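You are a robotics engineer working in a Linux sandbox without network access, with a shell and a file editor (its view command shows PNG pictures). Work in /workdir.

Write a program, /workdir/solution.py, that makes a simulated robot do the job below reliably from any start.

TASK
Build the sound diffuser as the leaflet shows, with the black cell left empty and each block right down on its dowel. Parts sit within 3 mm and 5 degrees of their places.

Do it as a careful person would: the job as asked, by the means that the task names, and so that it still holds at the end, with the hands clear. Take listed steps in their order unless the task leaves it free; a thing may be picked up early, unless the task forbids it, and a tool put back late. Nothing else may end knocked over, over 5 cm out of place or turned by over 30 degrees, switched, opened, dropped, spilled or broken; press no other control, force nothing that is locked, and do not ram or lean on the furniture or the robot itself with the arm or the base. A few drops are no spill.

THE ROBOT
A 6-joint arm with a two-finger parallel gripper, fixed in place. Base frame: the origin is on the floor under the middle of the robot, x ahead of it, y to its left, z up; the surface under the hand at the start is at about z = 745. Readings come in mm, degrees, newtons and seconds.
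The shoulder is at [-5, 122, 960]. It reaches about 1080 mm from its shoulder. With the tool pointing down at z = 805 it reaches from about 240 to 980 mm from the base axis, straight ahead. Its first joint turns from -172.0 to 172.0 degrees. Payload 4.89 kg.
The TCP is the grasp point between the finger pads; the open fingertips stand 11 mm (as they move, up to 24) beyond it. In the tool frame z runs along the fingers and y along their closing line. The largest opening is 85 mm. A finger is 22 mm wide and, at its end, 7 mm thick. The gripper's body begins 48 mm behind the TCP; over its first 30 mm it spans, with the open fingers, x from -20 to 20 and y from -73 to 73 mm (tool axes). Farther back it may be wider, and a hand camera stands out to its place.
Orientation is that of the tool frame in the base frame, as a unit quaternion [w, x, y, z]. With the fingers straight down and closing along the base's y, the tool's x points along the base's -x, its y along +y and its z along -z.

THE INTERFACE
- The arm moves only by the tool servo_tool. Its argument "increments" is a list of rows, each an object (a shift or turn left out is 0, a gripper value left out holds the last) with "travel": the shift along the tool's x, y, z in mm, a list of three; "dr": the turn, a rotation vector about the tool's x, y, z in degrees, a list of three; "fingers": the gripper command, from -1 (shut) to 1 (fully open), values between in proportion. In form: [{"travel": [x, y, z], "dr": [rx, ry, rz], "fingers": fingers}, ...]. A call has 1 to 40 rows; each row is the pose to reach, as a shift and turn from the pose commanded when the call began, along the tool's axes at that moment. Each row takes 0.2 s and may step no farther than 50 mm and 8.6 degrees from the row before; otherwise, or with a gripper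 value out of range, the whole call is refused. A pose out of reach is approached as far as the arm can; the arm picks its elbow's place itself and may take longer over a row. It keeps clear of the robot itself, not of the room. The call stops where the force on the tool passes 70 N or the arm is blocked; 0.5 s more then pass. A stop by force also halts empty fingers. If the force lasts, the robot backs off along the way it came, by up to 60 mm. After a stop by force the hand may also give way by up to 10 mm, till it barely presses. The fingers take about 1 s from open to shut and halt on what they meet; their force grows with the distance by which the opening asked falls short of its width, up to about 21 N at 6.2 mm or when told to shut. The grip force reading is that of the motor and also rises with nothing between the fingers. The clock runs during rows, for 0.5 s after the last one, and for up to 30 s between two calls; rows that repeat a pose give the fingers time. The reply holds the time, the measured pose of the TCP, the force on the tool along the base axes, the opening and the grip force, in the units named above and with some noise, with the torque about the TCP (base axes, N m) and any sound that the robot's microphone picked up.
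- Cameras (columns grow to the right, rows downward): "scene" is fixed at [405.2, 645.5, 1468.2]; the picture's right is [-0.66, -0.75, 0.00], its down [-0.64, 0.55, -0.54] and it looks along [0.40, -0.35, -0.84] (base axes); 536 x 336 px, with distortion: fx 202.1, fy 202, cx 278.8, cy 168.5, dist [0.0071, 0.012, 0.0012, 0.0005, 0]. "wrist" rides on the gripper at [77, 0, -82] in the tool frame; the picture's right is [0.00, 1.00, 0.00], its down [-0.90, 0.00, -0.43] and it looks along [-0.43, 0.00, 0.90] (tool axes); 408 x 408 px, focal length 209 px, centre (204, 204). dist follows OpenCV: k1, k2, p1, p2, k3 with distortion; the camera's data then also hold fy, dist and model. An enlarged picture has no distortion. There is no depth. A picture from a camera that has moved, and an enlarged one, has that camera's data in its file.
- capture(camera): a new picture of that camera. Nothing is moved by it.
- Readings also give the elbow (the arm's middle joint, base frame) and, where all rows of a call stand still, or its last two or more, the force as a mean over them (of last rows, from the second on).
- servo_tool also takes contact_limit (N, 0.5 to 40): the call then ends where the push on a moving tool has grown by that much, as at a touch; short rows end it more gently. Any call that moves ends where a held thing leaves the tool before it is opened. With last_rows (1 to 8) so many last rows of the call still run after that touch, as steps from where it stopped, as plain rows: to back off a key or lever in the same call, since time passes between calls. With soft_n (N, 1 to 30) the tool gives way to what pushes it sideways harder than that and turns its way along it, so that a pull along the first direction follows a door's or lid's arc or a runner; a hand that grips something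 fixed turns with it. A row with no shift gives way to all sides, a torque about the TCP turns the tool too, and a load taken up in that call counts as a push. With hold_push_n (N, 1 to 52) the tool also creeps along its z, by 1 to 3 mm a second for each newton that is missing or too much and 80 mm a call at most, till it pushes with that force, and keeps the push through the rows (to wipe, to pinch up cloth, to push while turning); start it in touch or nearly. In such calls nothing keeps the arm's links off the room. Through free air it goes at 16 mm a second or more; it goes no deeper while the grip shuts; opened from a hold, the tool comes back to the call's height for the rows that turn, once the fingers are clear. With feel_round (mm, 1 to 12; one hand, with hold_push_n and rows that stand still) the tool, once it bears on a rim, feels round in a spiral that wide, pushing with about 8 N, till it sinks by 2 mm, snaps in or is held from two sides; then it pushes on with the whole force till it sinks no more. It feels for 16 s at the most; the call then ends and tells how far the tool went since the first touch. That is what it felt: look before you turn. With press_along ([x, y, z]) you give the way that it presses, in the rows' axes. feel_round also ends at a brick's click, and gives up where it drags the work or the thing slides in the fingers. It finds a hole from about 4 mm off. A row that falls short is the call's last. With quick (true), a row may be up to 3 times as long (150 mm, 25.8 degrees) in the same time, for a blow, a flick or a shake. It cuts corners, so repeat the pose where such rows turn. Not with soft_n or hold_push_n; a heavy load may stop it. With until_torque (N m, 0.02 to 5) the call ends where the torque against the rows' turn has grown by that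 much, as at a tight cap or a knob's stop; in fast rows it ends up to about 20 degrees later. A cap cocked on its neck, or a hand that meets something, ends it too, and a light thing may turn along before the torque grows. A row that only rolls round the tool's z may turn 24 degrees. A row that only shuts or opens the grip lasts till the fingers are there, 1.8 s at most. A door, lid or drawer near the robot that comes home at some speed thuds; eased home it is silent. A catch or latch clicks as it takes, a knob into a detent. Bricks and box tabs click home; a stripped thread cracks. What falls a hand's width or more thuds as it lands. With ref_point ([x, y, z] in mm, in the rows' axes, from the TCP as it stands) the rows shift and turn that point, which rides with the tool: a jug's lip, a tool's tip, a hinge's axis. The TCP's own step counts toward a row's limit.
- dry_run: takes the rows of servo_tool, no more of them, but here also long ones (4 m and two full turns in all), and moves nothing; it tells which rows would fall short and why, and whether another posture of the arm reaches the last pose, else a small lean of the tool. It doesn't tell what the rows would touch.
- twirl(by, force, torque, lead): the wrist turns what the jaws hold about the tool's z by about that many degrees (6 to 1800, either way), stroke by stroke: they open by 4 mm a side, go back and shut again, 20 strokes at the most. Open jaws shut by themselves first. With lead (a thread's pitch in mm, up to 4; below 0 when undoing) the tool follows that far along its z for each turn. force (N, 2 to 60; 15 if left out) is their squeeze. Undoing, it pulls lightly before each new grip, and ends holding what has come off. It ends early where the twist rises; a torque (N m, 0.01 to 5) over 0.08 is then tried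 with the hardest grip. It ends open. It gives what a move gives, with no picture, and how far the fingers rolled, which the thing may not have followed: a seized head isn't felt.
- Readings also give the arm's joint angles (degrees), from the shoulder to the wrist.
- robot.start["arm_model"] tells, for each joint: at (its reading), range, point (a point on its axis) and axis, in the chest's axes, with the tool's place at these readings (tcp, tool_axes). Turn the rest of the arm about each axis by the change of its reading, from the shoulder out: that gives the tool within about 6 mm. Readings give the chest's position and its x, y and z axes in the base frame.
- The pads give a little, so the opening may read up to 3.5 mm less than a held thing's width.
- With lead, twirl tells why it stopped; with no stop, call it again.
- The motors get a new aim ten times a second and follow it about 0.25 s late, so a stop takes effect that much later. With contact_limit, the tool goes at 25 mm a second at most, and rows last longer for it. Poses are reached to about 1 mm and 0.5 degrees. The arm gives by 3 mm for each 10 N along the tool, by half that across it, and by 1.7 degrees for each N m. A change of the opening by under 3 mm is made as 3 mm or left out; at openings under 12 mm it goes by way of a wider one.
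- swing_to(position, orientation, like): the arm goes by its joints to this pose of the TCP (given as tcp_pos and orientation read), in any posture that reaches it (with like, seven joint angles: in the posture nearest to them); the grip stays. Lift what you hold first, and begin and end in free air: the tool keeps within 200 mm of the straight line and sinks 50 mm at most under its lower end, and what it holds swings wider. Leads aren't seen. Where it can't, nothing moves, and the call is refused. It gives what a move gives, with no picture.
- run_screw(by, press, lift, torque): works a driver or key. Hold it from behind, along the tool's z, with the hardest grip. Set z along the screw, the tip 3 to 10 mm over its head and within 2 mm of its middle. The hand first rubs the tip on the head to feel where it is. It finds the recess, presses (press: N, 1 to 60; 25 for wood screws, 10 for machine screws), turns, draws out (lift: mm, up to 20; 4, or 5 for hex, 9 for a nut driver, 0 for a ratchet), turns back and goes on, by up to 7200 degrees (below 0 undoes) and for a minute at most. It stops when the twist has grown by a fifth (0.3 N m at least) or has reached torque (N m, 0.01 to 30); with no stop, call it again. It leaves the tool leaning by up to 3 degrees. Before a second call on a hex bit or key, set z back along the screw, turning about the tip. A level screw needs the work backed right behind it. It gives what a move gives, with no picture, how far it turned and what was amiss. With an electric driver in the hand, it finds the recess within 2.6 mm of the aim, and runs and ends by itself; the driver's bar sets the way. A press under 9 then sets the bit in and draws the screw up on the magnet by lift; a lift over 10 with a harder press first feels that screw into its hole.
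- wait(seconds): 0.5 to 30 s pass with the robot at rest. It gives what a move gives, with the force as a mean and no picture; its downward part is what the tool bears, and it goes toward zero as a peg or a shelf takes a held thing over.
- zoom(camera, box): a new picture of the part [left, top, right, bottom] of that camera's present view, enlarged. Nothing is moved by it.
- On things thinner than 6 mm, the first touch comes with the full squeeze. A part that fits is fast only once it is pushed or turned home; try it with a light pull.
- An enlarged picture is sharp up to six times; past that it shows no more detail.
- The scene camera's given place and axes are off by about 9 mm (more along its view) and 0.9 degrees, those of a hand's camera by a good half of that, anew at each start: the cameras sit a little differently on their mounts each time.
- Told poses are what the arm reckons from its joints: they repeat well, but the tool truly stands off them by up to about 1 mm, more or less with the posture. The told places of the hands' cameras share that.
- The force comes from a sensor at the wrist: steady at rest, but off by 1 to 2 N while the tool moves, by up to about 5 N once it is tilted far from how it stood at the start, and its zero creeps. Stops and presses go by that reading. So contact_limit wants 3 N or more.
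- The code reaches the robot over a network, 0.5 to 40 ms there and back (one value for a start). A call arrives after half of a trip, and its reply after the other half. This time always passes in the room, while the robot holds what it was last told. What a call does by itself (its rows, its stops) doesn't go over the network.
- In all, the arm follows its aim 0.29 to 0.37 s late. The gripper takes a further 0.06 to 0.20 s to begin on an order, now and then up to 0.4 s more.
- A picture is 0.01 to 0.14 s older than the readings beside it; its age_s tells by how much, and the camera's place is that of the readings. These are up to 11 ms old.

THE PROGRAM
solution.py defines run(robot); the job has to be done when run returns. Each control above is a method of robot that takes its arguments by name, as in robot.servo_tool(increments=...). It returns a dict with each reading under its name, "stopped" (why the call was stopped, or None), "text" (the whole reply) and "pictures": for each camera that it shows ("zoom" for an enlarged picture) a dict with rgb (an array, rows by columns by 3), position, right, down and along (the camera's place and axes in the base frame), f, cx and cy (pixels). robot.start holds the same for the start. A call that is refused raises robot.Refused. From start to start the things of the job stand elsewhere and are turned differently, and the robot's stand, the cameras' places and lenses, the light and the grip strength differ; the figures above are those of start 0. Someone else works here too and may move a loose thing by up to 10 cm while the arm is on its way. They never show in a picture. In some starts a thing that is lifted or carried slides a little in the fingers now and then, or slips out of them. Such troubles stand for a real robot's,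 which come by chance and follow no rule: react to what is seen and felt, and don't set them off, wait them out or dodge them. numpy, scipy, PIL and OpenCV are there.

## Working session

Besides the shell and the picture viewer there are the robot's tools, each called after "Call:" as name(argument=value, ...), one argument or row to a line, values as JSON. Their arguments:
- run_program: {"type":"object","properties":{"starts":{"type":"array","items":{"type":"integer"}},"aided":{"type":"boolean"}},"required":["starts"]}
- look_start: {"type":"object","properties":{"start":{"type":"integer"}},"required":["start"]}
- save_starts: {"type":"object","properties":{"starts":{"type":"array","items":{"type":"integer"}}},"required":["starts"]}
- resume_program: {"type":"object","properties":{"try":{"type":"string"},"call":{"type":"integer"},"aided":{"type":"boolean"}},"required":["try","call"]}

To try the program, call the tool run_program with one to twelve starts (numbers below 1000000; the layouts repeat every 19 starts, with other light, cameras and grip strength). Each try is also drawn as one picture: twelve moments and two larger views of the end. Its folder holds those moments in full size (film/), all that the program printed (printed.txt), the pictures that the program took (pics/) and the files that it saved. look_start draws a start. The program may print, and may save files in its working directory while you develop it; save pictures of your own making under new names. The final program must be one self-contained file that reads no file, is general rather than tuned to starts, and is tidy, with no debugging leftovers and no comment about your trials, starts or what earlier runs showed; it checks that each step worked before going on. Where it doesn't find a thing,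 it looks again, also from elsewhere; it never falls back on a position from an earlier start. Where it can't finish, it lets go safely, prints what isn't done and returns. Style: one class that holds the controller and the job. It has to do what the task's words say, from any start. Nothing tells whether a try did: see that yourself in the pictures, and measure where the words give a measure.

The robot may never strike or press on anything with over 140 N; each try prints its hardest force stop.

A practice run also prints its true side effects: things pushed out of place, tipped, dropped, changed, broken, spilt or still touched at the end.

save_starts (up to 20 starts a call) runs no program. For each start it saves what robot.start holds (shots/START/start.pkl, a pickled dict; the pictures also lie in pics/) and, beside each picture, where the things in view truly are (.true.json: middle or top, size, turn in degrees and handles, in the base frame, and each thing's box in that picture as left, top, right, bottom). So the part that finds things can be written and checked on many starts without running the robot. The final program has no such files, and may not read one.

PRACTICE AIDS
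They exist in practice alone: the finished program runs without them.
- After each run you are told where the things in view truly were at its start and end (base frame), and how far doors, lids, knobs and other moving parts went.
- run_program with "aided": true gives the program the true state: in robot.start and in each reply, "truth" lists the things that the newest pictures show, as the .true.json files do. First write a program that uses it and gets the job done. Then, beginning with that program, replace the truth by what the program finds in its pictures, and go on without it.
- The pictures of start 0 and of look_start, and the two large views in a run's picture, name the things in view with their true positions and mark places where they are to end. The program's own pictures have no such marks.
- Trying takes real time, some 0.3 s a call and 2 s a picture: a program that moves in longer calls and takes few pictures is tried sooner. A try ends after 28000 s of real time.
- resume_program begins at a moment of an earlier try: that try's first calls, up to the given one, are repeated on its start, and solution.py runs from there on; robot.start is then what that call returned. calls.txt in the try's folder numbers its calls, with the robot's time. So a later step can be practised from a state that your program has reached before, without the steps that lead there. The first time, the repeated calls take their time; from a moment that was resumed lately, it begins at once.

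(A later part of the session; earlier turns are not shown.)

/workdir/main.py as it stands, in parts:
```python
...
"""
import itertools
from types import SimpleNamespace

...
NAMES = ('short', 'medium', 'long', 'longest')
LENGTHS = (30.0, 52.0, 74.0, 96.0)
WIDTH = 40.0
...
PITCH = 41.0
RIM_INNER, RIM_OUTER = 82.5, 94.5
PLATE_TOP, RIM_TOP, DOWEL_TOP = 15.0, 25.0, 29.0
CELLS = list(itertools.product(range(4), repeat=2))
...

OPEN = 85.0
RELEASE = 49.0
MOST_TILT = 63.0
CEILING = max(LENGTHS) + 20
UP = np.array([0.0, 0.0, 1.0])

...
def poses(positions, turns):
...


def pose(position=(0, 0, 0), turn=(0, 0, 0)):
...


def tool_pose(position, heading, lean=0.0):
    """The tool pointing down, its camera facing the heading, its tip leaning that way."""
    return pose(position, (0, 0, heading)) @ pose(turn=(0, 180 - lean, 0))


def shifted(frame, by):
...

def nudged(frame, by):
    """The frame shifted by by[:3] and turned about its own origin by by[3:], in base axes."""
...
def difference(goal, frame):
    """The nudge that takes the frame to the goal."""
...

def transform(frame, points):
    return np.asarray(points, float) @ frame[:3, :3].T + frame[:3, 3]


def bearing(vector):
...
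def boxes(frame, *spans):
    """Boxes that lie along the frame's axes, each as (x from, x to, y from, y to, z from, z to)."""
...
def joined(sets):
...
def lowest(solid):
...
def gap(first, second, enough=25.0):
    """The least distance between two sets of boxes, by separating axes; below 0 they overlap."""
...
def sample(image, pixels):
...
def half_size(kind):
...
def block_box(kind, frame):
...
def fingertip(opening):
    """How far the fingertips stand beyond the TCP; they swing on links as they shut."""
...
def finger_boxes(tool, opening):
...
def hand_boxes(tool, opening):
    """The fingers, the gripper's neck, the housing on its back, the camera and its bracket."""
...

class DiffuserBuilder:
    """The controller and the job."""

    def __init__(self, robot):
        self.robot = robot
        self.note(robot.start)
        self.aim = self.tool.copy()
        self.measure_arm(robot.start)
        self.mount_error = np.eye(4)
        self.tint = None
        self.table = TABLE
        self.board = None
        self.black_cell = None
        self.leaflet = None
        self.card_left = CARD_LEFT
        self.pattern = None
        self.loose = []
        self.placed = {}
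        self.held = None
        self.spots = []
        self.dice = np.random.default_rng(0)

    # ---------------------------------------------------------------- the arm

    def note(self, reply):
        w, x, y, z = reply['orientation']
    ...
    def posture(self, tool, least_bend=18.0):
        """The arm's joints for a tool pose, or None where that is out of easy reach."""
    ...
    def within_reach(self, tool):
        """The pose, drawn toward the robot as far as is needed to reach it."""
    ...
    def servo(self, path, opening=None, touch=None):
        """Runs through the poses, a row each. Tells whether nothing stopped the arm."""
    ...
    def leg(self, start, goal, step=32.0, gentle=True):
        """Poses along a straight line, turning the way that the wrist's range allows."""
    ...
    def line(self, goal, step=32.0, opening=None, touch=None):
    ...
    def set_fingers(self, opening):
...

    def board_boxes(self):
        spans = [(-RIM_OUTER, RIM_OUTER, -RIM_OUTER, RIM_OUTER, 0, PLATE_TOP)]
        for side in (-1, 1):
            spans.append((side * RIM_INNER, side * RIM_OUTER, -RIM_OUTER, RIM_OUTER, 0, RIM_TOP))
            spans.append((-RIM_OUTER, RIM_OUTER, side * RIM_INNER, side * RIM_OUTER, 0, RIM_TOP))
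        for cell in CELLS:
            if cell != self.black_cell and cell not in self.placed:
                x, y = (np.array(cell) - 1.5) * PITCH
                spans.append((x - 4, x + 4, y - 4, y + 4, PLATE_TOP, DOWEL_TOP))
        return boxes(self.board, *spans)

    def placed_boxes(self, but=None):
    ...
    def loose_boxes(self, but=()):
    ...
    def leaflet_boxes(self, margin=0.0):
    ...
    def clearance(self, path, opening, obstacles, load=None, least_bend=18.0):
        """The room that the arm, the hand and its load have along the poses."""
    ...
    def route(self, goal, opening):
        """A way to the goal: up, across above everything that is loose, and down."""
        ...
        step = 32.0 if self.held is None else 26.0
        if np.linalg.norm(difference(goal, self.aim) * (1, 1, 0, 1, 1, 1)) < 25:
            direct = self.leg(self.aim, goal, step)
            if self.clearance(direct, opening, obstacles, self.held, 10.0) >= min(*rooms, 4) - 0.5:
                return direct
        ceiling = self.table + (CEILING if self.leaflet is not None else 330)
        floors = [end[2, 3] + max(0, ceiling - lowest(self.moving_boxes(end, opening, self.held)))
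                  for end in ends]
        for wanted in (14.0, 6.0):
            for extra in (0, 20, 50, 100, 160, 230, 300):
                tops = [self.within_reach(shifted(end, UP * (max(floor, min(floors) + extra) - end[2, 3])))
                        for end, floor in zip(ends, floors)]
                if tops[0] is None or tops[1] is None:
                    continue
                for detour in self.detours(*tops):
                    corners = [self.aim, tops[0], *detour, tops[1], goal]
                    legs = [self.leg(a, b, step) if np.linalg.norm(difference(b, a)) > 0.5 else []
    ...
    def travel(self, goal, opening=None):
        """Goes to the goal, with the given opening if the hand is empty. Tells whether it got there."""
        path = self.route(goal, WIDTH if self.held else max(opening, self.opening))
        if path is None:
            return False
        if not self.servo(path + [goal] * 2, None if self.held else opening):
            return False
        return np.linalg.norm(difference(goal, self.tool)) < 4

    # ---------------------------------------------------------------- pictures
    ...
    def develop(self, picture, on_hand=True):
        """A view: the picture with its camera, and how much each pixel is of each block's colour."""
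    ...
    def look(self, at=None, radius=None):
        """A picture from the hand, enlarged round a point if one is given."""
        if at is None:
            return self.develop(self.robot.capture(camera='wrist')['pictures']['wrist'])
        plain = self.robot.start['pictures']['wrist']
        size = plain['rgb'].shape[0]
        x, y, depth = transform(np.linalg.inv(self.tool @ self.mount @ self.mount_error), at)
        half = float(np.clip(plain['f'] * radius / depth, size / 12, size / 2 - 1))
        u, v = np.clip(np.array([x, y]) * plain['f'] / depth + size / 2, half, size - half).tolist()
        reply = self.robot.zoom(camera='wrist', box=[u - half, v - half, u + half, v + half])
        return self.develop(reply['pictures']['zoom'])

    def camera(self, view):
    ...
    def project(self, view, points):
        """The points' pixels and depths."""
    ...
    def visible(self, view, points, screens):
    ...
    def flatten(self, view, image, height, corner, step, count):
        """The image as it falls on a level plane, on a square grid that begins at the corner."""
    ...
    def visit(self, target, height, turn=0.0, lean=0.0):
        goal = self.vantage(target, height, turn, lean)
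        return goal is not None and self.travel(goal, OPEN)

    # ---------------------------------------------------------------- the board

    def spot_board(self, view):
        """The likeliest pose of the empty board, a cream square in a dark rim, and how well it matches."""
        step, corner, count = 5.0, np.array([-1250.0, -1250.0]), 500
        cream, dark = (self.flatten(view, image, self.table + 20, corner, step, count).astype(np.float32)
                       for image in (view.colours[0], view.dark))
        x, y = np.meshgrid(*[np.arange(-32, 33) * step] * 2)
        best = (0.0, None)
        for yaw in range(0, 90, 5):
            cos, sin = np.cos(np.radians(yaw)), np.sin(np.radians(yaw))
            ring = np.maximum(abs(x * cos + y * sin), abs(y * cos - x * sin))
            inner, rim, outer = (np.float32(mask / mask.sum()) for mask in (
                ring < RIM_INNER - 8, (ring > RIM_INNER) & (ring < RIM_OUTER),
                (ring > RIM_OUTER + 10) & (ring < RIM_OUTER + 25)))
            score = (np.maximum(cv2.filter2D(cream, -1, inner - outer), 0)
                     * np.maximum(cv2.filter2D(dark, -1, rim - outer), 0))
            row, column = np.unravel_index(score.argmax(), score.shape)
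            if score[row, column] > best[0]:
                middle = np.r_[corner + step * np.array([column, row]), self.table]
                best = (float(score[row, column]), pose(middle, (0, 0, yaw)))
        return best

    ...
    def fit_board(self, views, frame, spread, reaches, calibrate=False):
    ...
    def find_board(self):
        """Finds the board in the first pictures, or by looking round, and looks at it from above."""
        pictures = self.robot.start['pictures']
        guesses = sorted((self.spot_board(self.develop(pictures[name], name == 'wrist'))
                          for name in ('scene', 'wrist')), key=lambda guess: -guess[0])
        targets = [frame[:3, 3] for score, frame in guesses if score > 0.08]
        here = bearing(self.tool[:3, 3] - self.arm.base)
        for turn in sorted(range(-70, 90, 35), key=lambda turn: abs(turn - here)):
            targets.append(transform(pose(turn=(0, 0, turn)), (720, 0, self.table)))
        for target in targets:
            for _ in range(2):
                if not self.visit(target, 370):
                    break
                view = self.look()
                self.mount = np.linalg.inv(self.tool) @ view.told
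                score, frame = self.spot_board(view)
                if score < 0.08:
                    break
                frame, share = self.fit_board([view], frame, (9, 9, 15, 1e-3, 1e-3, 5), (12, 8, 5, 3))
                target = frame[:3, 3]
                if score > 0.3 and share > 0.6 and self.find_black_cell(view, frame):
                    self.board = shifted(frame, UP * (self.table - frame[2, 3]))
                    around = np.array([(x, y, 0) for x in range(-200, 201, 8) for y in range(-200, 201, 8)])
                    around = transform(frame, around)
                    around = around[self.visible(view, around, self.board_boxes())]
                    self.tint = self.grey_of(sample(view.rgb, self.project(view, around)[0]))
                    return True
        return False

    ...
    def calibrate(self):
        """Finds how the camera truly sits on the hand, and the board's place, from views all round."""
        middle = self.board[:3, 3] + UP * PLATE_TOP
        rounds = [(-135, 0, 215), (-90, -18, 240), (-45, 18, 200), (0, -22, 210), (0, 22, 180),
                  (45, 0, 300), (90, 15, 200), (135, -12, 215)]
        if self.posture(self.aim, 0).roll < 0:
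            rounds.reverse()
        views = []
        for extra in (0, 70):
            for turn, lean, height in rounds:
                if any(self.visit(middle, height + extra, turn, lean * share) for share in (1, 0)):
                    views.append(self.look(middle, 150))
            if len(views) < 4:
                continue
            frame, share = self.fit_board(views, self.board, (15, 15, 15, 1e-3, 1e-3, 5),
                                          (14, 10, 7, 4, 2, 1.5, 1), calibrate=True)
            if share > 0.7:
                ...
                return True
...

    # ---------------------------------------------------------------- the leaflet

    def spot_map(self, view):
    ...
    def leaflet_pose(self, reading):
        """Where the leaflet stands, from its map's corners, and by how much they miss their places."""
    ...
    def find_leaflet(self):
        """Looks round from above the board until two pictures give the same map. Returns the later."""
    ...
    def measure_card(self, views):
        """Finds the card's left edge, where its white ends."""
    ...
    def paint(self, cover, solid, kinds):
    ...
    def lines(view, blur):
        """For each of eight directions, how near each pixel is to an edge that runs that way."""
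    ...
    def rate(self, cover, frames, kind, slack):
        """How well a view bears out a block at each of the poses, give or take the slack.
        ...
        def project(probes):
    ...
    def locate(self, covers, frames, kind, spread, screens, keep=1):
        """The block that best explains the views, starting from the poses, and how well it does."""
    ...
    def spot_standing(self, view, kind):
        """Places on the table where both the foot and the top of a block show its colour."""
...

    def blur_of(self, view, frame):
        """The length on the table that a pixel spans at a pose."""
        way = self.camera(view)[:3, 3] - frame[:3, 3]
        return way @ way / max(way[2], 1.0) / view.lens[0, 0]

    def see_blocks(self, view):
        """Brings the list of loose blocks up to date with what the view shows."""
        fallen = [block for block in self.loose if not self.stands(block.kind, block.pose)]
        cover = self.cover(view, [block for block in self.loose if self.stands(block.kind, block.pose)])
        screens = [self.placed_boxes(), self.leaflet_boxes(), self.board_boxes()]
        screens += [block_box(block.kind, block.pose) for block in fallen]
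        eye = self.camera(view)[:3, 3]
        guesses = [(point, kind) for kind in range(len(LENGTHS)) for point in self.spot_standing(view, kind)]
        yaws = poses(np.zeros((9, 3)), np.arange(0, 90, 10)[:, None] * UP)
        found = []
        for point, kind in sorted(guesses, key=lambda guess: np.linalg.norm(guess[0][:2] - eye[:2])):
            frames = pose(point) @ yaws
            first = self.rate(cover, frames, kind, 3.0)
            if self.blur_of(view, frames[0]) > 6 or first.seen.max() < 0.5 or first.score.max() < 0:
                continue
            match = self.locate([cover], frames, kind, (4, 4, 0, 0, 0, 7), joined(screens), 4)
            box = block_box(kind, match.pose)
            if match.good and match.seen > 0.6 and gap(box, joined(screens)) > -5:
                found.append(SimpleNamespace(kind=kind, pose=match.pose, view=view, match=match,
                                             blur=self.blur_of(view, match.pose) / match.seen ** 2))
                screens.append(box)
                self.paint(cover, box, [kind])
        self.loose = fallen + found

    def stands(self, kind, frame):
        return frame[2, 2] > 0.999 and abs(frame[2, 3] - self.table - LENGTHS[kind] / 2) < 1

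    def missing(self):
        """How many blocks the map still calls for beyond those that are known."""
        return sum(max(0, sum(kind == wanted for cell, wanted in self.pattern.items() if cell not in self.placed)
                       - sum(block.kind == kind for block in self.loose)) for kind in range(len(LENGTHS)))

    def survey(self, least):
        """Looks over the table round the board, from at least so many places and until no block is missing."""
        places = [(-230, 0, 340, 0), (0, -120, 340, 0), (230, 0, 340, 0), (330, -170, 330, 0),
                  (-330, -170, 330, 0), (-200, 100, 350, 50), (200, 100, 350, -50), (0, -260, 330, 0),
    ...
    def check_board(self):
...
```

View /workdir/runs/010_start9/film.png

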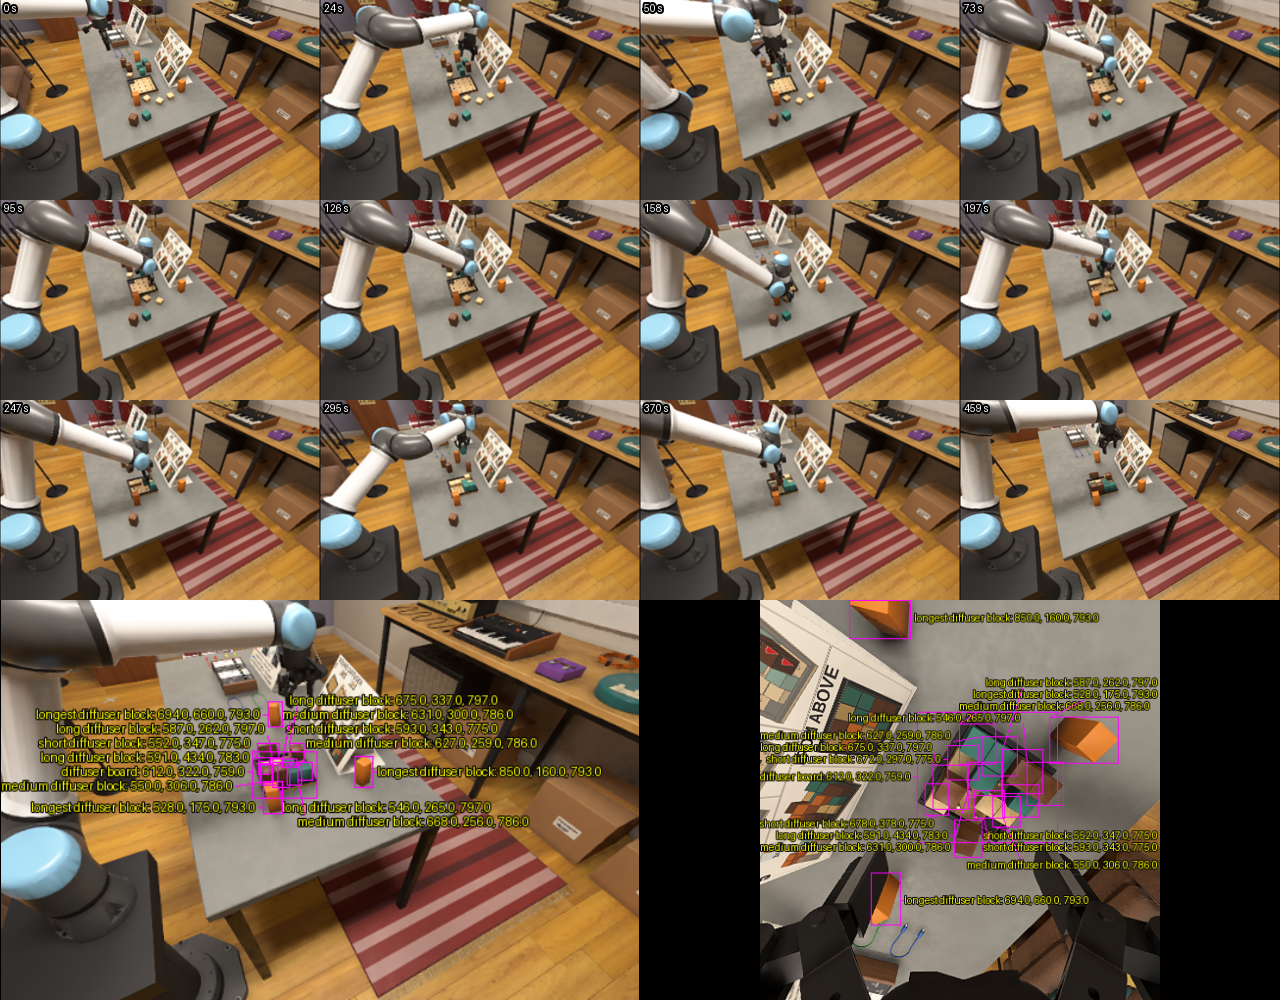

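```bash
cd /workdir && python3 - <<'E'
import re,glob,numpy as np,json,pickle
S={'check_board':[], 'check_grip':[], 'check_seat':[]}
for f in glob.glob('runs/0[01][09]_*/log.txt'):
    L=open(f).read().split('\n')
    for a,b in zip(L,L[1:]):
        for k in S:
            if k+' (' in a and 'share' in b: S[k].append(float(b.split()[-1]))
for k,v in S.items(): print(k,len(v),np.percentile(v,[0,1,5,25,50,95]))
pats=set()
for f in glob.glob('runs/0[01][09]_*/log.txt'):
    m=re.search(r'find_leaflet.*map\[(.*)\] doubt',open(f).read()) or re.search(r'find_leaflet.*map\[(.*) doubt',open(f).read())
    if m: print(f[5:17],m.group(1))
E
ls shots | head -30; cat runs/010_start7/log.txt | grep -m3 -n "calibrate\|survey" | cut -c1-200
```

```text
check_board 189 [0.61   0.6776 0.71   0.91   0.99   1.    ]
check_grip 202 [0.41   0.43   0.81   0.9025 0.95   1.    ]
check_seat 184 [0.71   0.8083 0.863  0.96   0.99   1.    ]
010_start13/ [[2, 1, 0, -1], [2, 3, 0, 2], [1, 1, 3, 3], [1, 0, 2, 0]
010_start7/l [[2, 1, 0, -1], [2, 3, 0, 2], [1, 1, 3, 3], [1, 0, 2, 0]
009_start3/l [[2, 1, 0, -1], [2, 3, 0, 2], [1, 1, 3, 3], [1, 0, 2, 0]
010_start6/l [[2, 1, 0, -1], [2, 3, 0, 2], [1, 1, 3, 3], [1, 0, 2, 0]
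010_start18/ [[2, 1, 0, -1], [2, 3, 0, 2], [1, 1, 3, 3], [1, 0, 2, 0]
010_start4/l [[2, 1, 0, -1], [2, 3, 0, 2], [1, 1, 3, 3], [1, 0, 2, 0]
010_start10/ [[2, 1, 0, -1], [2, 3, 0, 2], [1, 1, 3, 3], [1, 0, 2, 0]
009_start0/l [[2, 1, 0, -1], [2, 3, 0, 2], [1, 1, 3, 3], [1, 0, 2, 0]
010_start15/ [[0, 2, 0, 1], [3, 3, 1, 1], [2, 0, 3, 2], [-1, 0, 1, 2]
009_start5/l [[0, 2, 0, 1], [3, 3, 1, 1], [2, 0, 3, 2], [-1, 0, 1, 2]
010_start17/ [[2, 1, 0, -1], [2, 1, 0, 2], [2, 2, 2, 2], [1, 0, 2, 2]
009_start16/ [[0, 2, 0, 1], [3, 3, 1, 1], [2, 0, 3, 2], [-1, 0, 1, 2]
010_start12/ [[2, 1, 0, -1], [2, 3, 0, 2], [1, 1, 3, 3], [1, 0, 2, 0]
009_start2/l [[2, 1, 0, -1], [2, 3, 0, 2], [1, 1, 3, 3], [1, 0, 2, 0]
010_start9/l [[2, 1, 0, -1], [2, 3, 0, 2], [1, 1, 3, 3], [1, 0, 2, 0]
010_start8/l [[-1, 2, 3, 0], [0, 0, 3, 2], [1, 3, 1, 0], [2, 2, 1, 1]
010_start11/ [[2, 1, 0, -1], [2, 3, 0, 2], [1, 1, 3, 3], [1, 0, 2, 0]
009_start14/ [[2, 1, 0, -1], [2, 3, 0, 2], [1, 1, 3, 3], [1, 0, 2, 0]
0
1
10
11
12
13
14
15
16
17
18
2
3
4
5
6
7
8
9
19:[ 21   34.4] calibrate () -> True mount [ 4.95  3.08 -3.17  0.28  0.44  0.1 ] board (757.7,304.1,744.9 yaw -0.7 tilt 0.0) black (0, 3) cpu 0.7
41:[ 41   64.7] survey (3) -> True leaflet (884.2,320.2,744.9 yaw -86.4 tilt 0.0) spots 74
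203:[138  263.6]  survey (1) -> True leaflet (884.2,320.2,744.9 yaw -86.4 tilt 0.0) spots 77
```

```bash
cd /workdir && cp main.py dev/main_v1b.py && python3 - <<'E'
s=open('main.py').read()
head=s[:s.index('    def blur_of(self, view, frame):')]
tail='''    def blur_of(self, view, frame):
        """The length on the table that a pixel spans at a pose."""
        way = self.camera(view)[:3, 3] - frame[:3, 3]
        return way @ way / max(way[2], 1.0) / view.lens[0, 0]

    def stands(self, block):
        """Whether a block stands on the table on one of its ends."""
        return (abs(block.pose[2, 2]) > 0.9999
                and abs(block.pose[2, 3] - self.table - LENGTHS[block.kind] / 2) < 0.5)

    def forget(self, block):
        self.loose = [other for other in self.loose if other is not block]

    def see_blocks(self, view):
        """Brings the list of loose blocks up to date with what the view shows."""
        eye = self.camera(view)[:2, 3]
        for block in sorted(self.loose, key=lambda block: np.linalg.norm(block.pose[:2, 3] - eye)):
            self.review(view, block)
        cover = self.cover(view)
        guesses = [(point, kind) for kind in range(len(LENGTHS)) for point in self.spot_standing(view, kind)]
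        for point, kind in sorted(guesses, key=lambda guess: np.linalg.norm(guess[0][:2] - eye)):
            frames, known = pose(point) @ YAWS, self.obstacles()
            first = self.rate(cover, frames, kind, 3.0)
            if self.blur_of(view, frames[0]) > MOST_BLUR or first.seen.max() < 0.5 or first.score.max() < 0.1:
                continue
            match = self.locate([cover], frames, kind, (4, 4, 0, 0, 0, 7), known, 4)
            box = block_box(kind, match.pose)
            if match.good and match.seen > 0.6 and gap(box, known) > -7:
                self.loose.append(SimpleNamespace(kind=kind, pose=match.pose, view=view,
                                                  blur=self.blur_of(view, match.pose) / match.seen ** 2))
                self.find_hole([view], self.loose[-1])
                self.paint(cover, box, [kind])

    def review(self, view, block):
        """Measures a known block anew, or forgets it if the view shows that it isn't there."""
        cover = self.cover(view, [block])
        blur = self.blur_of(view, block.pose)
        if blur > MOST_BLUR or self.rate(cover, block.pose[None], block.kind, 2.0).seen[0] < 0.45:
            return
        frames, spread = block.pose[None], (0.7, 0.7, 0.7, 1, 1, 1)
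        if self.stands(block):
            frames, spread = block.pose @ YAWS, (4, 4, 0, 0, 0, 7)
        match = self.locate([cover], frames, block.kind, spread, self.obstacles([block]), 4)
        blur /= match.seen ** 2
        if match.colour > 0.75 and match.edges > 0.5:
            if blur < 1.3 * block.blur or np.linalg.norm((match.pose - block.pose)[:3, 3]) > 3 + 2 * blur:
                block.pose, block.blur, block.view = match.pose, blur, view
                self.find_hole([view], block)
        elif match.seen > 0.6 and (match.colour < 0.5 or blur < 1.3 * block.blur):
            self.forget(block)

    def find_hole(self, views, block):
        """Turns a block's pose end for end if the views show that its hole is at the other end."""
        circle = np.c_[np.cos(np.arange(12) * np.pi / 6), np.sin(np.arange(12) * np.pi / 6), np.zeros(12)]
        screens, votes = self.obstacles([block]), 0.0
        for view, end in itertools.product(views, (-1, 1)):
            points = transform(block.pose, np.r_[2 * circle, 10 * circle] + UP * end * LENGTHS[block.kind] / 2)
            way = self.camera(view)[:3, 3] - points.mean(0)
            sharpness = end * way @ block.pose[:3, 2] * view.lens[0, 0] / (way @ way)
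            if sharpness > 0.25 and self.visible(view, points, screens).all():
                light = sample(view.light, self.project(view, points)[0])
                holed = np.percentile(light[12:], 25) - np.median(light[:12]) > 0.2
                votes += sharpness * (end if holed else -end)
        if votes > 0:
            block.pose = block.pose @ pose(turn=(180, 0, 0))

    def likely_places(self, covers, kind, around):
        """Points in the air where every view shows a kind's colour, and how likely a block is at each."""
        level = np.arange(-240, 241, 8.0)
        points = np.stack(np.meshgrid(around[0] + level, around[1] + level,
                                      self.table + np.arange(18, 135, 9.0)), 3).reshape(-1, 3)
        least, lump, count = np.ones(len(points)), np.zeros(len(points)), np.zeros(len(points))
        for cover in covers:
            view = cover.view
            pixels, depth = self.project(view, points)
            colour = cv2.resize(np.float32(view.colours[kind]), cover.depth.shape[::-1], interpolation=cv2.INTER_AREA)
            fresh = colour * ~cover.colours[..., kind]
            scale = view.lens[0, 0] / np.median(depth) / 2
            inner, outer = ((int(size * scale) | 1,) * 2 for size in (16, 130))
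            held = np.clip(pixels // 2, 0, np.array(colour.shape[::-1]) - 1)
            u, v = held.astype(int).T
            shown = (held == pixels // 2).all(1) & (depth < cover.depth[v, u] + 15)
            least = np.where(shown, np.minimum(least, cv2.blur(colour, inner)[v, u]), least)
            lump += shown * (cv2.blur(fresh, inner) - 1.5 * cv2.blur(fresh, outer))[v, u]
            count += shown
        keep = (count >= 2) & (least > 0.6)
        points, weights = points[keep], np.maximum(lump / len(covers), 0)[keep] ** 3
        weights += 0.01 * (abs(transform(np.linalg.inv(self.board), points)[:, :2]).max(1, initial=0) < RIM_OUTER)
        for frame, size in zip(*joined([self.solid_boxes(), self.loose_boxes()])):
            weights[(abs(transform(np.linalg.inv(frame), points)) < size[:3] + 11).all(1)] = 0
        return points, weights

    def find_fallen(self, views, kind, around):
        """Looks in the views for an unknown block of a kind, however it lies. Tells whether there is one."""
        covers = [self.cover(view) for view in views]
        points, weights = self.likely_places(covers, kind, around)
        known, solid = self.obstacles(), joined([self.solid_boxes(), self.loose_boxes()])
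        level = poses(np.zeros((3, 3)), 90 * np.eye(3))
        count, best = 4000, None
        for attempt in range(9 if weights.sum() > 0.05 else 0):
            frames = poses(np.zeros((3 * count, 3)), self.dice.uniform(0, 180, (3 * count, 1)) * UP)
            frames[:count] = frames[:count] @ level[self.dice.integers(3, size=count)]
            frames[count:, :3, :3] = Rotation.from_quat(self.dice.normal(size=(2 * count, 4))).as_matrix()
            frames[:, :3, 3] = (self.dice.choice(points, len(frames), p=weights / weights.sum())
                                + self.dice.uniform(-4, 4, (len(frames), 3)))
            if best is not None:
                frames[:3] = best.pose @ level
            match = self.locate(covers, frames, kind, (5, 5, 5, 10, 10, 10), known, 64)
            box = block_box(kind, match.pose)
            support = min(gap(box, solid), lowest(box) - self.table)
            if match.good and match.seen > 0.3 and -5 < support < 19:
                best = match if best is None or match.score > best.score else best
            else:
                weights[np.linalg.norm(points - match.pose[:3, 3], axis=1) < 25] *= 0.4
            if best is not None and attempt >= 2:
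                self.loose.append(SimpleNamespace(kind=kind, pose=best.pose, view=None, blur=0.5))
                self.find_hole(views, self.loose[-1])
                return True
        return False

    def missing(self):
        """The kinds of the blocks that the map calls for and that are neither set nor known."""
        wanted = Counter(self.pattern.values()) - Counter(self.placed.values())
        return sorted((wanted - Counter(block.kind for block in self.loose)).elements())

    def beside_board(self, x, y):
        """A point on the table, so far to the board's right and toward the leaflet."""
        return self.board[:3, 3] + self.leaflet[:3, :3] @ (x, y, 0)

    def survey(self):
        """Looks over the table round the board until no block is missing. Returns the views."""
        places = [(-230, 0, 340, 0), (0, -120, 340, 0), (230, 0, 340, 0), (330, -170, 330, 0),
                  (-330, -170, 330, 0), (-200, 100, 350, 50), (200, 100, 350, -50), (0, -260, 330, 0),
                  (-450, 30, 370, 0), (450, 30, 370, 0), (0, 60, 300, 90)]
        views = []
        for x, y, height, turn in places:
            if (len(views) < 3 or self.missing()) and self.visit(self.beside_board(x, y), height, turn):
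                views.append(self.look())
                self.see_blocks(views[-1])
                self.note_spots(views[-1])
        return views

    def note_spots(self, view):
        """Notes places near the board where the view shows bare table."""
        patch = np.array([(x, y, 0) for x in range(-45, 46, 15) for y in range(-45, 46, 15)])
        screens = self.obstacles()
        for x, y in itertools.product(range(-360, 361, 40), repeat=2):
            spot = transform(self.board, (x, y, 0))
            if any(np.linalg.norm(spot - known) < 20 for known in self.spots):
                continue
            pixels = self.project(view, spot + patch)[0]
            if (sample(view.neutral, pixels).min() > 0.5 and np.ptp(sample(view.light, pixels)) < 0.45
                    and self.visible(view, spot + patch, screens).all()):
                self.spots.append(spot)

    # ---------------------------------------------------------------- when something has changed

    def look_round(self, point, height):
        """Looks at a place from several sides and takes note of all that is there."""
        point = np.r_[point[:2], self.table + 20]
        views = self.views_of(point, 240, [(-110, -15, height), (-20, 45, height - 30),
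                                           (20, -10, height), (110, -15, height)])
        near_board = np.linalg.norm(point - self.board[:3, 3]) < 260
        if len(views) < 2 or (near_board and not self.check_board(views, 3.0) and not self.regain_board()):
            return
        for view in views:
            self.see_blocks(view)
        self.find_missing(views, point)
        if near_board and not self.missing():
            for cell in list(self.placed):
                if self.is_turned(views, cell):
                    del self.placed[cell]
            self.find_missing(views, point)
        for view in views:
            self.note_spots(view)

    def find_missing(self, views, point):
        """Finds what it can of the missing blocks. One that is right down in an open cell counts as set."""
        for kind in self.missing():
            if not self.find_fallen(views, kind, point):
                continue
            block = self.loose[-1]
            for cell in self.open_cells(kind):
                if is_at(block.pose, self.seat(cell, kind)):
                    self.forget(block)
                    self.placed[cell] = kind

    def is_turned(self, views, cell):
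        """Whether the views show that a block has been spun on its dowel."""
        kind = self.placed[cell]
        seat, others = self.seat(cell, kind), self.solid_boxes(cell)
        if gap(block_box(kind, seat @ pose(turn=(0, 0, 12))), joined([self.placed_boxes(cell), self.rim_boxes()])) < 0:
            return False
        match = self.locate([self.cover(view, but_cell=cell) for view in views], seat @ YAWS, kind,
                            (1, 1, 0.5, 0, 0, 7), others, 4)
        return match.good and not is_at(match.pose, seat)

    def search(self):
        """Looks where something went amiss, and farther afield while a block is missing."""
        near, self.amiss = self.amiss, None
        self.back_off()
        self.look_round(near, 240)
        places = [self.beside_board(x, y) for x in (-380, -190, 0, 190, 380) for y in (-210, 0)]
        for place in [near] + sorted(places, key=lambda place: np.linalg.norm(place - near)):
            if self.missing():
                self.look_round(place, 320)

    # ---------------------------------------------------------------- planning grips

    def room_beside(self, cell, kind, placed):
        """How deep the fingers can reach beside a block in the cell, for each of the two closing lines."""
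        depths = []
        for way in ((1, 0), (0, 1)):
            tops = []
            for side in (-1, 1):
                other = (cell[0] + side * way[0], cell[1] + side * way[1])
                tops.append(PLATE_TOP + LENGTHS[placed[other]] if other in placed else RIM_TOP)
            depths.append(PLATE_TOP + LENGTHS[kind] - max(tops))
        return depths

    def open_cells(self, kind):
        return [cell for cell, wanted in self.pattern.items() if wanted == kind and cell not in self.placed]

    def next_cell(self):
        """An open cell of the earliest step, chosen so that the step's other cells keep room for the fingers."""
        def merit(order):
            placed, best, free = dict(self.placed), [], 0
            for cell in order:
                depths = self.room_beside(cell, kind, placed)
                best.append(min(max(depths), 35))
                free += min(depths) > 10
                placed[cell] = kind
            return min(best), sum(best), free

        for kind in range(len(LENGTHS)):
            if self.open_cells(kind):
                return max(itertools.islice(itertools.permutations(self.open_cells(kind)), 5040), key=merit)[0]
        return None

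    def entry_height(self, cell):
        """How far above its seat a block clears the dowel and the blocks round the cell."""
        near = [LENGTHS[kind] for other, kind in self.placed.items()
                if abs(np.subtract(other, cell)).max() <= 1]
        return max(near + [DOWEL_TOP - PLATE_TOP])

    def set_downs(self, load, target, above, least_room):
        """The target in those of its quarter turns in which the hand can set the load there, the best first."""
        obstacles, options = self.obstacles(), []
        now = self.posture(self.aim, 0)
        for frame in target @ QUARTERS:
            tool = frame @ np.linalg.inv(load.grip)
            path = [shifted(tool, UP * rise) for rise in (0, above / 2, above)]
            room = min(self.clearance(path, RELEASE, obstacles), self.clearance(path[:1], WIDTH, obstacles))
            if room >= least_room:
                spin = abs(self.posture(tool).heading - now.heading) if now else 0
                options.append((spin - 40 * min(room, 6), frame))
        return [frame for _, frame in sorted(options, key=lambda option: option[0])]

    def seatings(self, load, cell, least_room=1.8):
        return self.set_downs(load, self.seat(cell, load.kind), self.entry_height(cell) + HOVER, least_room)

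    def parkings(self, load, lying):
        """Poses on free spots of the table in which the load can be left, standing or lying."""
        others = [block.pose[:2, 3] for block in self.loose]
        scored = []
        for spot in self.spots:
            near = min([np.linalg.norm(spot[:2] - other) for other in others] + [125])
            edge = abs(transform(np.linalg.inv(self.board), spot)[:2]).max() - RIM_OUTER
            card = transform(np.linalg.inv(self.leaflet), spot)[1]
            reach = np.linalg.norm((spot - self.arm.base)[:2])
            if near > 80 and edge > 55 and card < -90 and 420 < reach < 860:
                scored.append((np.linalg.norm((spot - self.tool[:3, 3])[:2]) - 8 * near - 4 * min(edge, 110), spot))
        rest = pose(UP * WIDTH / 2, (0, -90, 0)) if lying else pose(UP * LENGTHS[load.kind] / 2)
        for _, spot in sorted(scored, key=lambda item: item[0])[:12]:
            for turn in (0, 70, -70, 180) if lying else (0, 45):
                target = pose(spot, (0, 0, bearing(spot - self.arm.base) + turn)) @ rest
                yield from self.set_downs(load, target, 60, 3.0)[:1]

    def suits(self, load, purpose):
        """Whether a grip will do for a purpose: a cell to fill, or to leave the block standing or lying."""
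        if purpose in (STAND, LIE):
            return next(self.parkings(load, purpose == LIE), None) is not None
        return abs(load.lean) <= 30 and bool(self.seatings(load, purpose))

    def plan_grasp(self, blocks, purpose, without=()):
        """The best way to take one of the blocks with a grip that suits the purpose."""
        now, options = self.posture(self.aim, 0), []
        for block in blocks:
            obstacles = self.obstacles([block, *without])
            for load, frame in itertools.product(grips(block.kind), block.pose @ QUARTERS):
                tool = frame @ load.tool
                later = abs(abs(load.lean) - 90 * (purpose == LIE))
                joints = self.posture(tool) if later < MOST_TILT else None
                if joints is None:
                    continue
                tilt = np.degrees(np.arccos(min(1.0, -tool[2, 2])))
                cost = 1.5 * np.hypot(tilt, later) - 0.6 * load.hold + max(0, abs(joints.roll) - 120) / 10
                cost += 0.2 * np.linalg.norm((tool - frame)[:2, 3]) + (abs(joints.heading - now.heading) / 25 if now else 0)
                cost += 40 * sum(np.linalg.norm(difference(tool, failed)) < 15 for failed in self.failures)
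                options.append(SimpleNamespace(block=block, load=load, tool=tool, purpose=purpose,
                                               obstacles=obstacles, cost=cost))
        best, suited = None, {}
        for grasp in sorted(options, key=lambda option: option.cost):
            if best and best.cost <= grasp.cost:
                break
            if suited.get(id(grasp.load), True) and self.plan_approach(grasp):
                if id(grasp.load) not in suited:
                    suited[id(grasp.load)] = self.suits(grasp.load, purpose)
                if suited[id(grasp.load)] and (best is None or grasp.cost < best.cost):
                    best = grasp
        return best

    def plan_approach(self, grasp):
        """Adds the way in, the opening and the way up to a grasp. Tells whether there is room for them."""
        tool, obstacles = grasp.tool, grasp.obstacles
        if self.clearance([tool], WIDTH, obstacles) < 1.5:
            return False
        box = block_box(grasp.block.kind, grasp.block.pose)
        back = next(by for by in range(40, 200, 5)
                    if gap(finger_boxes(tool @ pose((0, 0, -by)), 0), box, 30) > 24)
        path = [tool @ pose((0, 0, -back * share)) for share in np.linspace(0, 1, 5)]
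        for opening, wanted in ((WIDE, 4), (53.0, 4), (47.0, 1.5)):
            room = self.clearance(path, opening, obstacles)
            if room >= wanted:
                grasp.opening, grasp.above, grasp.lift = opening, path[-1], self.plan_lift(grasp)
                grasp.cost += 0.6 * (WIDE - opening) + 3 * max(0, 6 - room)
                return grasp.lift is not None
        return False

    def plan_lift(self, grasp):
        """Poses that take a gripped block up clear of the others, straight or toward the robot."""
        tool, load, obstacles = grasp.tool, grasp.load, grasp.obstacles
        rise = max(20, self.table + CEILING - lowest(block_box(load.kind, tool @ load.grip)))
        first = shifted(tool, UP * 8)
        touching = min(1.0, self.clearance([tool], WIDTH, obstacles, load)) - 0.3
        for top in (self.within_reach(shifted(tool, UP * rise)), first @ pose((0, 0, -rise / max(0.5, -tool[2, 2])))):
            if top is not None:
                path = [first] + self.leg(first, top, 25, False)
                if (self.clearance(path, WIDTH, obstacles, None, 12.0) > 1.0
                        and self.clearance(path, WIDTH, obstacles, load, 12.0) > touching):
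                    return first, top
        return None

    def plan_move(self, blocks):
        """A way to take one of the blocks to a free spot, or else a neighbour that is in the way."""
        grasp = self.plan_grasp(blocks, STAND) or self.plan_grasp(blocks, LIE)
        pairs = [(np.linalg.norm((other.pose - block.pose)[:2, 3]), block, other)
                 for block in blocks for other in self.loose if other is not block]
        pairs = sorted((pair for pair in pairs if pair[0] < 170), key=lambda pair: pair[0])
        for helps in (True, False):
            for _, block, other in pairs:
                if grasp is None and (not helps or self.plan_grasp([block], STAND, [other])):
                    grasp = self.plan_grasp([other], STAND)
        return grasp

    def plan_step(self, cell):
        """The next grasp toward filling the cell: first what lies on the board or too near, then its block."""
        kind = self.pattern[cell]
        over_board = boxes(self.board, (-RIM_INNER, RIM_INNER, -RIM_INNER, RIM_INNER, 0, 300))
        blocks = [block for block in self.loose if gap(block_box(block.kind, block.pose), over_board) < 3]
        if blocks:
            return self.plan_move(blocks)
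        if not any(self.suits(load, cell) for load in grips(kind) if load.lean == 0):
            seat = self.seat(cell, kind)
            blocks = [block for block in self.loose if np.linalg.norm((block.pose - seat)[:2, 3]) < 120]
        wanted = [block for block in self.loose if block.kind == kind]
        return self.plan_grasp(wanted, cell) or self.plan_move(blocks or wanted)

    # ---------------------------------------------------------------- handling a block

    def approach(self, grasp):
        """Goes to the block, looking at it on the way and from close by. Returns the grasp as it is now."""
        block = grasp.block
        middle = block.pose[:3, 3]
        heading = self.posture(grasp.tool).heading - bearing(middle - self.arm.base)
        if self.visit(middle, 170, heading):
            self.see_blocks(self.look())
        for _ in range(4):
            grasp = self.plan_grasp([block], grasp.purpose) if any(block is other for other in self.loose) else None
            if grasp is None:
                return None
            if self.looked is block.view and np.linalg.norm(
                    difference(grasp.above, self.aim) * (1, 1, 0.3, 1, 1, 1)) < 12:
                return grasp
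            if grasp.opening < self.opening - 3:
                self.set_fingers(grasp.opening)
            if not self.travel(grasp.above):
                self.failures.append(grasp.tool)
                return None
            block.blur = np.inf
            self.see_blocks(self.look())
            if self.looked is not block.view:
                self.forget(block)
                self.amiss = middle
        return None

    def pick(self, grasp):
        """Takes the block and lifts it. Tells whether it is held."""
        if abs(self.opening - grasp.opening) > 3:
            self.set_fingers(grasp.opening)
        path = self.leg(self.aim, grasp.above, 5, False) + self.leg(grasp.above, grasp.tool, 5, False)
        if self.servo(path, touch=6.0):
            self.set_fingers(0)
            if self.gripping():
                self.forget(grasp.block)
                self.held = self.gripped(grasp)
                self.servo(self.leg(self.aim, grasp.lift[0], 5, False) + self.leg(*grasp.lift, 26))
                return self.still_held()
            self.set_fingers(grasp.opening)
        self.line(grasp.above)
        self.failures.append(grasp.tool)
        self.forget(grasp.block)
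        self.amiss = grasp.block.pose[:3, 3]
        return False

    def gripping(self):
        return abs(self.opening - WIDTH) < 4

    def gripped(self, grasp):
        """The load as it sits in the hand: the pads have squared it up and centred it."""
        expected = grasp.load.grip
        error = difference(np.linalg.inv(self.tool) @ grasp.tool @ expected, expected)
        return SimpleNamespace(kind=grasp.load.kind, grip=nudged(expected, error * (1, 0, 1, 0, 1, 0)),
                               origin=grasp.tool @ expected)

    def still_held(self):
        if self.held and not self.gripping():
            self.held, self.amiss = None, self.tool[:3, 3]
        return self.held is not None

    def check_grip(self, least_change=0.0):
        """Looks at how the block sits in the fingers now. Tells whether that has changed."""
        load = self.held
        view = self.look((self.tool @ load.grip + self.tool)[:3, 3] / 2, 66)
        slides = np.array(list(itertools.product((-6, 0, 6), range(-6, 25, 6), (-10, 0, 10))))
        frames = view.tool @ poses(slides[:, [0, 0, 1]] * (1, 0, 1), slides[:, [2, 2, 2]] * (0, 1, 0)) @ load.grip
        match = self.locate([self.cover(view)], frames, load.kind, (3, 0.3, 3, 0.2, 4, 0.2), self.obstacles(), 8)
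        grip = np.linalg.inv(view.tool) @ match.pose
        changed = match.edges > 0.4 and np.linalg.norm(difference(grip, load.grip)) > least_change
        if changed:
            load.grip = grip
        return changed

    def hold_over(self, target, rise):
        """Carries the held block to a pose above the target. Tells whether it is there."""
        arrived = self.travel(shifted(target, UP * rise) @ np.linalg.inv(self.held.grip))
        if not (self.still_held() and arrived):
            return False
        self.check_grip()
        return True

    def lower(self, target, clear, asides):
        """Lowers the held block until it rests on the target, trying it a little aside where it catches."""
        load = self.held

        def height():
            return (self.tool @ load.grip - target)[2, 3]

        start = clear
        for aside in asides:
            top, bottom = (shifted(target, (*aside, rise)) @ np.linalg.inv(load.grip) for rise in (start, -4))
            touched = not self.servo(self.leg(self.aim, top, 5, False)
                                     + self.leg(top, bottom, max(2.5, start / 28), False), touch=5.0)
            if not self.still_held():
                return False
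            slid = not (touched and height() < 2) and self.check_grip(2.0)
            if touched and height() < 2:
                return True
            start = clear if slid else height() + 3
            self.line(shifted(self.aim, UP * (start - height())))
        self.line(shifted(self.aim, UP * (clear + HOVER - height())))
        return False

    def let_go(self, away):
        self.held = None
        self.set_fingers(RELEASE)
        self.line(self.within_reach(shifted(self.aim, away)))

    def back_off(self):
        """Raises the hand above all blocks."""
        rise = self.table + CEILING + 10 - lowest(hand_boxes(self.aim, self.opening))
        if rise > 0:
            self.line(self.within_reach(shifted(self.aim, UP * rise)))

    def insert(self, cell):
        """Sets the held block down on the cell's dowel, and checks that it sits there."""
        load, entry = self.held, self.entry_height(cell)
        seatings = self.seatings(load, cell, 0.6)
        if not seatings or not self.hold_over(seatings[0], entry + HOVER):
            return
        on_board = np.linalg.inv(self.board) @ seatings[0]
        if not self.check_board([self.look()], 0.5):
            self.amiss = self.board[:3, 3]
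            return
        seat = self.board @ on_board
        if self.clearance([seat @ np.linalg.inv(load.grip)], WIDTH, self.obstacles(), None, 10.0) < 0:
            return
        if self.lower(seat, entry + 6, 0.8 * np.array(ASIDES)):
            self.let_go(UP * 70)
            if self.is_seated(cell):
                self.placed[cell] = load.kind
                return
        self.amiss = seat[:3, 3]

    def is_seated(self, cell):
        kind = self.pattern[cell]
        seat = self.seat(cell, kind)
        match = self.locate([self.cover(self.look())], seat[None], kind, (1, 1, 2, 0, 0, 2), self.obstacles())
        return match.colour > 0.7 and match.edges > 0.4 and is_at(match.pose, seat)

    def park(self, purpose):
        """Leaves the held block on a free spot of the table, or failing that where it was taken."""
        load = self.held
        block = SimpleNamespace(kind=load.kind, pose=None, view=None, blur=np.inf)
        targets = [] if purpose == LIE else list(itertools.islice(self.parkings(load, False), 0, 6, 2))
        for target in itertools.islice(self.parkings(load, True), 0 if targets else 12):
            block.pose = target
            if len(targets) < 3 and self.plan_grasp([block], STAND):
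                targets.append(target)
        for target in targets + [load.origin]:
            if self.held and self.hold_over(target, HOVER + 5) and self.lower(target, 10, [(0, 0)] * 2):
                block.pose = target
                self.loose.append(block)
                self.let_go(-60 * self.aim[:3, 2])

    def give_up(self):
        """Puts down whatever is in the hand and takes the hand away."""
        if self.still_held():
            self.line(shifted(self.aim, UP * (self.table - self.aim[2, 3])), 5, touch=5.0)
            self.let_go(UP * 70)
        self.back_off()

    # ---------------------------------------------------------------- the job

    def prepare(self):
        """Finds the board, the map and the blocks. Returns what went wrong, or None."""
        if not self.find_board():
            return 'the board was not found'
        reading = self.find_leaflet()
        if reading is None:
            return "the leaflet's map could not be read"
        if not self.calibrate():
            return 'the board could not be measured'
        self.leaflet = self.leaflet_pose(reading)[0]
        self.measure_card(self.survey())
        return None

    def build(self):
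        """Does the job. Returns what isn't done, or None."""
        fault = self.prepare()
        if fault:
            return fault
        setbacks = 0
        while setbacks < 12:
            if self.amiss is not None:
                self.search()
            cell, before = self.next_cell(), len(self.placed)
            if cell is None:
                self.look_round(self.board[:3, 3], 280)
                if self.next_cell() is None:
                    return None
                continue
            grasp = self.plan_step(cell)
            if grasp is None:
                self.amiss = self.seat(cell, 0)[:3, 3]
                setbacks += 3
            grasp = grasp and self.approach(grasp)
            if grasp and self.pick(grasp):
                if grasp.purpose == cell:
                    self.insert(cell)
                if self.held:
                    self.park(grasp.purpose)
                if self.held:
                    break
            setbacks = 0 if len(self.placed) > max(before, self.most_placed) else setbacks + 1
            self.most_placed = max(self.most_placed, len(self.placed))
        return ', '.join(f'{len(self.open_cells(kind))} {name}' for kind, name in enumerate(NAMES)) + ' blocks are not set'


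def run(robot):
    builder = DiffuserBuilder(robot)
    undone = builder.build()
    if undone:
        builder.give_up()
    print(f'Not done: {undone}.' if undone else 'The diffuser is built.')
'''
s=head+tail
def rep(a,b,n=1):
    global s
    assert s.count(a)>=1,a
    if n==1: assert s.count(a)==1,(a,s.count(a))
    s=s.replace(a,b)
rep('import itertools\n','import functools\nimport itertools\nfrom collections import Counter\n')
rep('''OPEN = 85.0
RELEASE = 49.0
MOST_TILT = 63.0
CEILING = max(LENGTHS) + 20
''','''# The fingers' openings: the most, to go round a block, and to let go of one.
OPEN, WIDE, RELEASE = 85.0, 60.0, 49.0
MOST_TILT = 63.0
MOST_BLUR = 4.5
CEILING = max(LENGTHS) + 20
HOVER = 22.0
ASIDES = ((0, 0), (0, 0), (1, 0), (-1, 0), (0, 1), (0, -1), (1, 1), (-1, -1), (1, -1), (-1, 1))
STAND, LIE = 'stand', 'lie'
''')
rep('''def tool_pose(position''','''YAWS = poses(np.zeros((9, 3)), np.arange(0, 90, 10)[:, None] * UP)
QUARTERS = poses(np.zeros((4, 3)), np.arange(0, 360, 90)[:, None] * UP)


def tool_pose(position''')
rep('''def transform(frame''','''def is_at(frame, seat):
    """Whether a block's pose is that of the seat, but for quarter turns."""
    error = min((difference(frame, turned) for turned in seat @ QUARTERS), key=np.linalg.norm)
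    return np.linalg.norm(error[:3]) < 2.8 and np.linalg.norm(error[3:]) < 4


def transform(frame''')
rep('''class DiffuserBuilder:''','''@functools.lru_cache(None)
def grips(kind):
    """The ways to hold a block across its width. With no lean the fingers point at its hole's end."""
    half, loads = half_size(kind), []
    pad = np.array([(x, 0, fingertip(WIDTH) - z) for x in np.arange(-10.5, 11) for z in np.arange(0.5, 34)])
    for lean in range(-170, 181, 10):
        sin, cos = np.sin(np.radians(lean)), np.cos(np.radians(lean))
        pinches = [(0, 0, np.sign(cos) * (half[2] - depth + 10 * abs(cos) + 11.5 * abs(sin)))
                   for depth in ((32, 26, 19.5, 16) if kind else (22, 17.5, 14))]
        if abs(sin) > 0.6:
            pinches += [(np.sign(sin) * (depth - half[0] - 10 * abs(sin) - 11.5 * abs(cos)), 0, along)
                        for depth in (28, 20, 14) for along in (0, 12 - half[2], half[2] - 12)]
        for pinch in pinches:
            tool = tool_pose(pinch, 0, lean) @ pose((0, 0, 10 - fingertip(WIDTH)))
            hold = (abs(transform(tool, pad)) < half).all(1).sum() / 22
            if hold >= 13.5 and gap(finger_boxes(tool, WIDTH + 1), block_box(kind, np.eye(4))) > 0:
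                loads.append(SimpleNamespace(kind=kind, tool=tool, grip=np.linalg.inv(tool), lean=lean, hold=hold))
    return loads


class DiffuserBuilder:''')
rep('''        self.spots = []
''','''        self.spots = []
        self.failures = []
        self.amiss = None
        self.looked = None
        self.most_placed = 0
''')
rep('''    def board_boxes(self):
        spans = [(-RIM_OUTER, RIM_OUTER, -RIM_OUTER, RIM_OUTER, 0, PLATE_TOP)]
        for side in (-1, 1):
            spans.append((side * RIM_INNER, side * RIM_OUTER, -RIM_OUTER, RIM_OUTER, 0, RIM_TOP))
            spans.append((-RIM_OUTER, RIM_OUTER, side * RIM_INNER, side * RIM_OUTER, 0, RIM_TOP))
        for cell in CELLS:
            if cell != self.black_cell and cell not in self.placed:
                x, y = (np.array(cell) - 1.5) * PITCH
                spans.append((x - 4, x + 4, y - 4, y + 4, PLATE_TOP, DOWEL_TOP))
        return boxes(self.board, *spans)
''','''    def rim_boxes(self):
        return joined(boxes(side, (RIM_INNER, RIM_OUTER, -RIM_OUTER, RIM_OUTER, 0, RIM_TOP))
                      for side in self.board @ QUARTERS)

    def plate_box(self):
        return boxes(self.board, (-RIM_OUTER, RIM_OUTER, -RIM_OUTER, RIM_OUTER, 0, PLATE_TOP))

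    def board_boxes(self):
        free = [cell for cell in CELLS if cell != self.black_cell and cell not in self.placed]
        dowels = [(x - 4, x + 4, y - 4, y + 4, PLATE_TOP, DOWEL_TOP)
                  for x, y in (np.reshape(free, (-1, 2)) - 1.5) * PITCH]
        return joined([self.plate_box(), self.rim_boxes(), boxes(self.board, *dowels)])

    def solid_boxes(self, but_cell=None):
        """The things that stay put, less the dowels, which a block may have inside it."""
        return joined([self.plate_box(), self.rim_boxes(), self.placed_boxes(but_cell), self.leaflet_boxes()])
''')
rep('for wanted in (14.0, 6.0):','for wanted in (20.0, 6.0):')
rep('''        """Goes to the goal, with the given opening if the hand is empty. Tells whether it got there."""
        path = self.route(goal, WIDTH if self.held else max(opening, self.opening))
        if path is None:
            return False
        if not self.servo(path + [goal] * 2, None if self.held else opening):
            return False
        return np.linalg.norm(difference(goal, self.tool)) < 4
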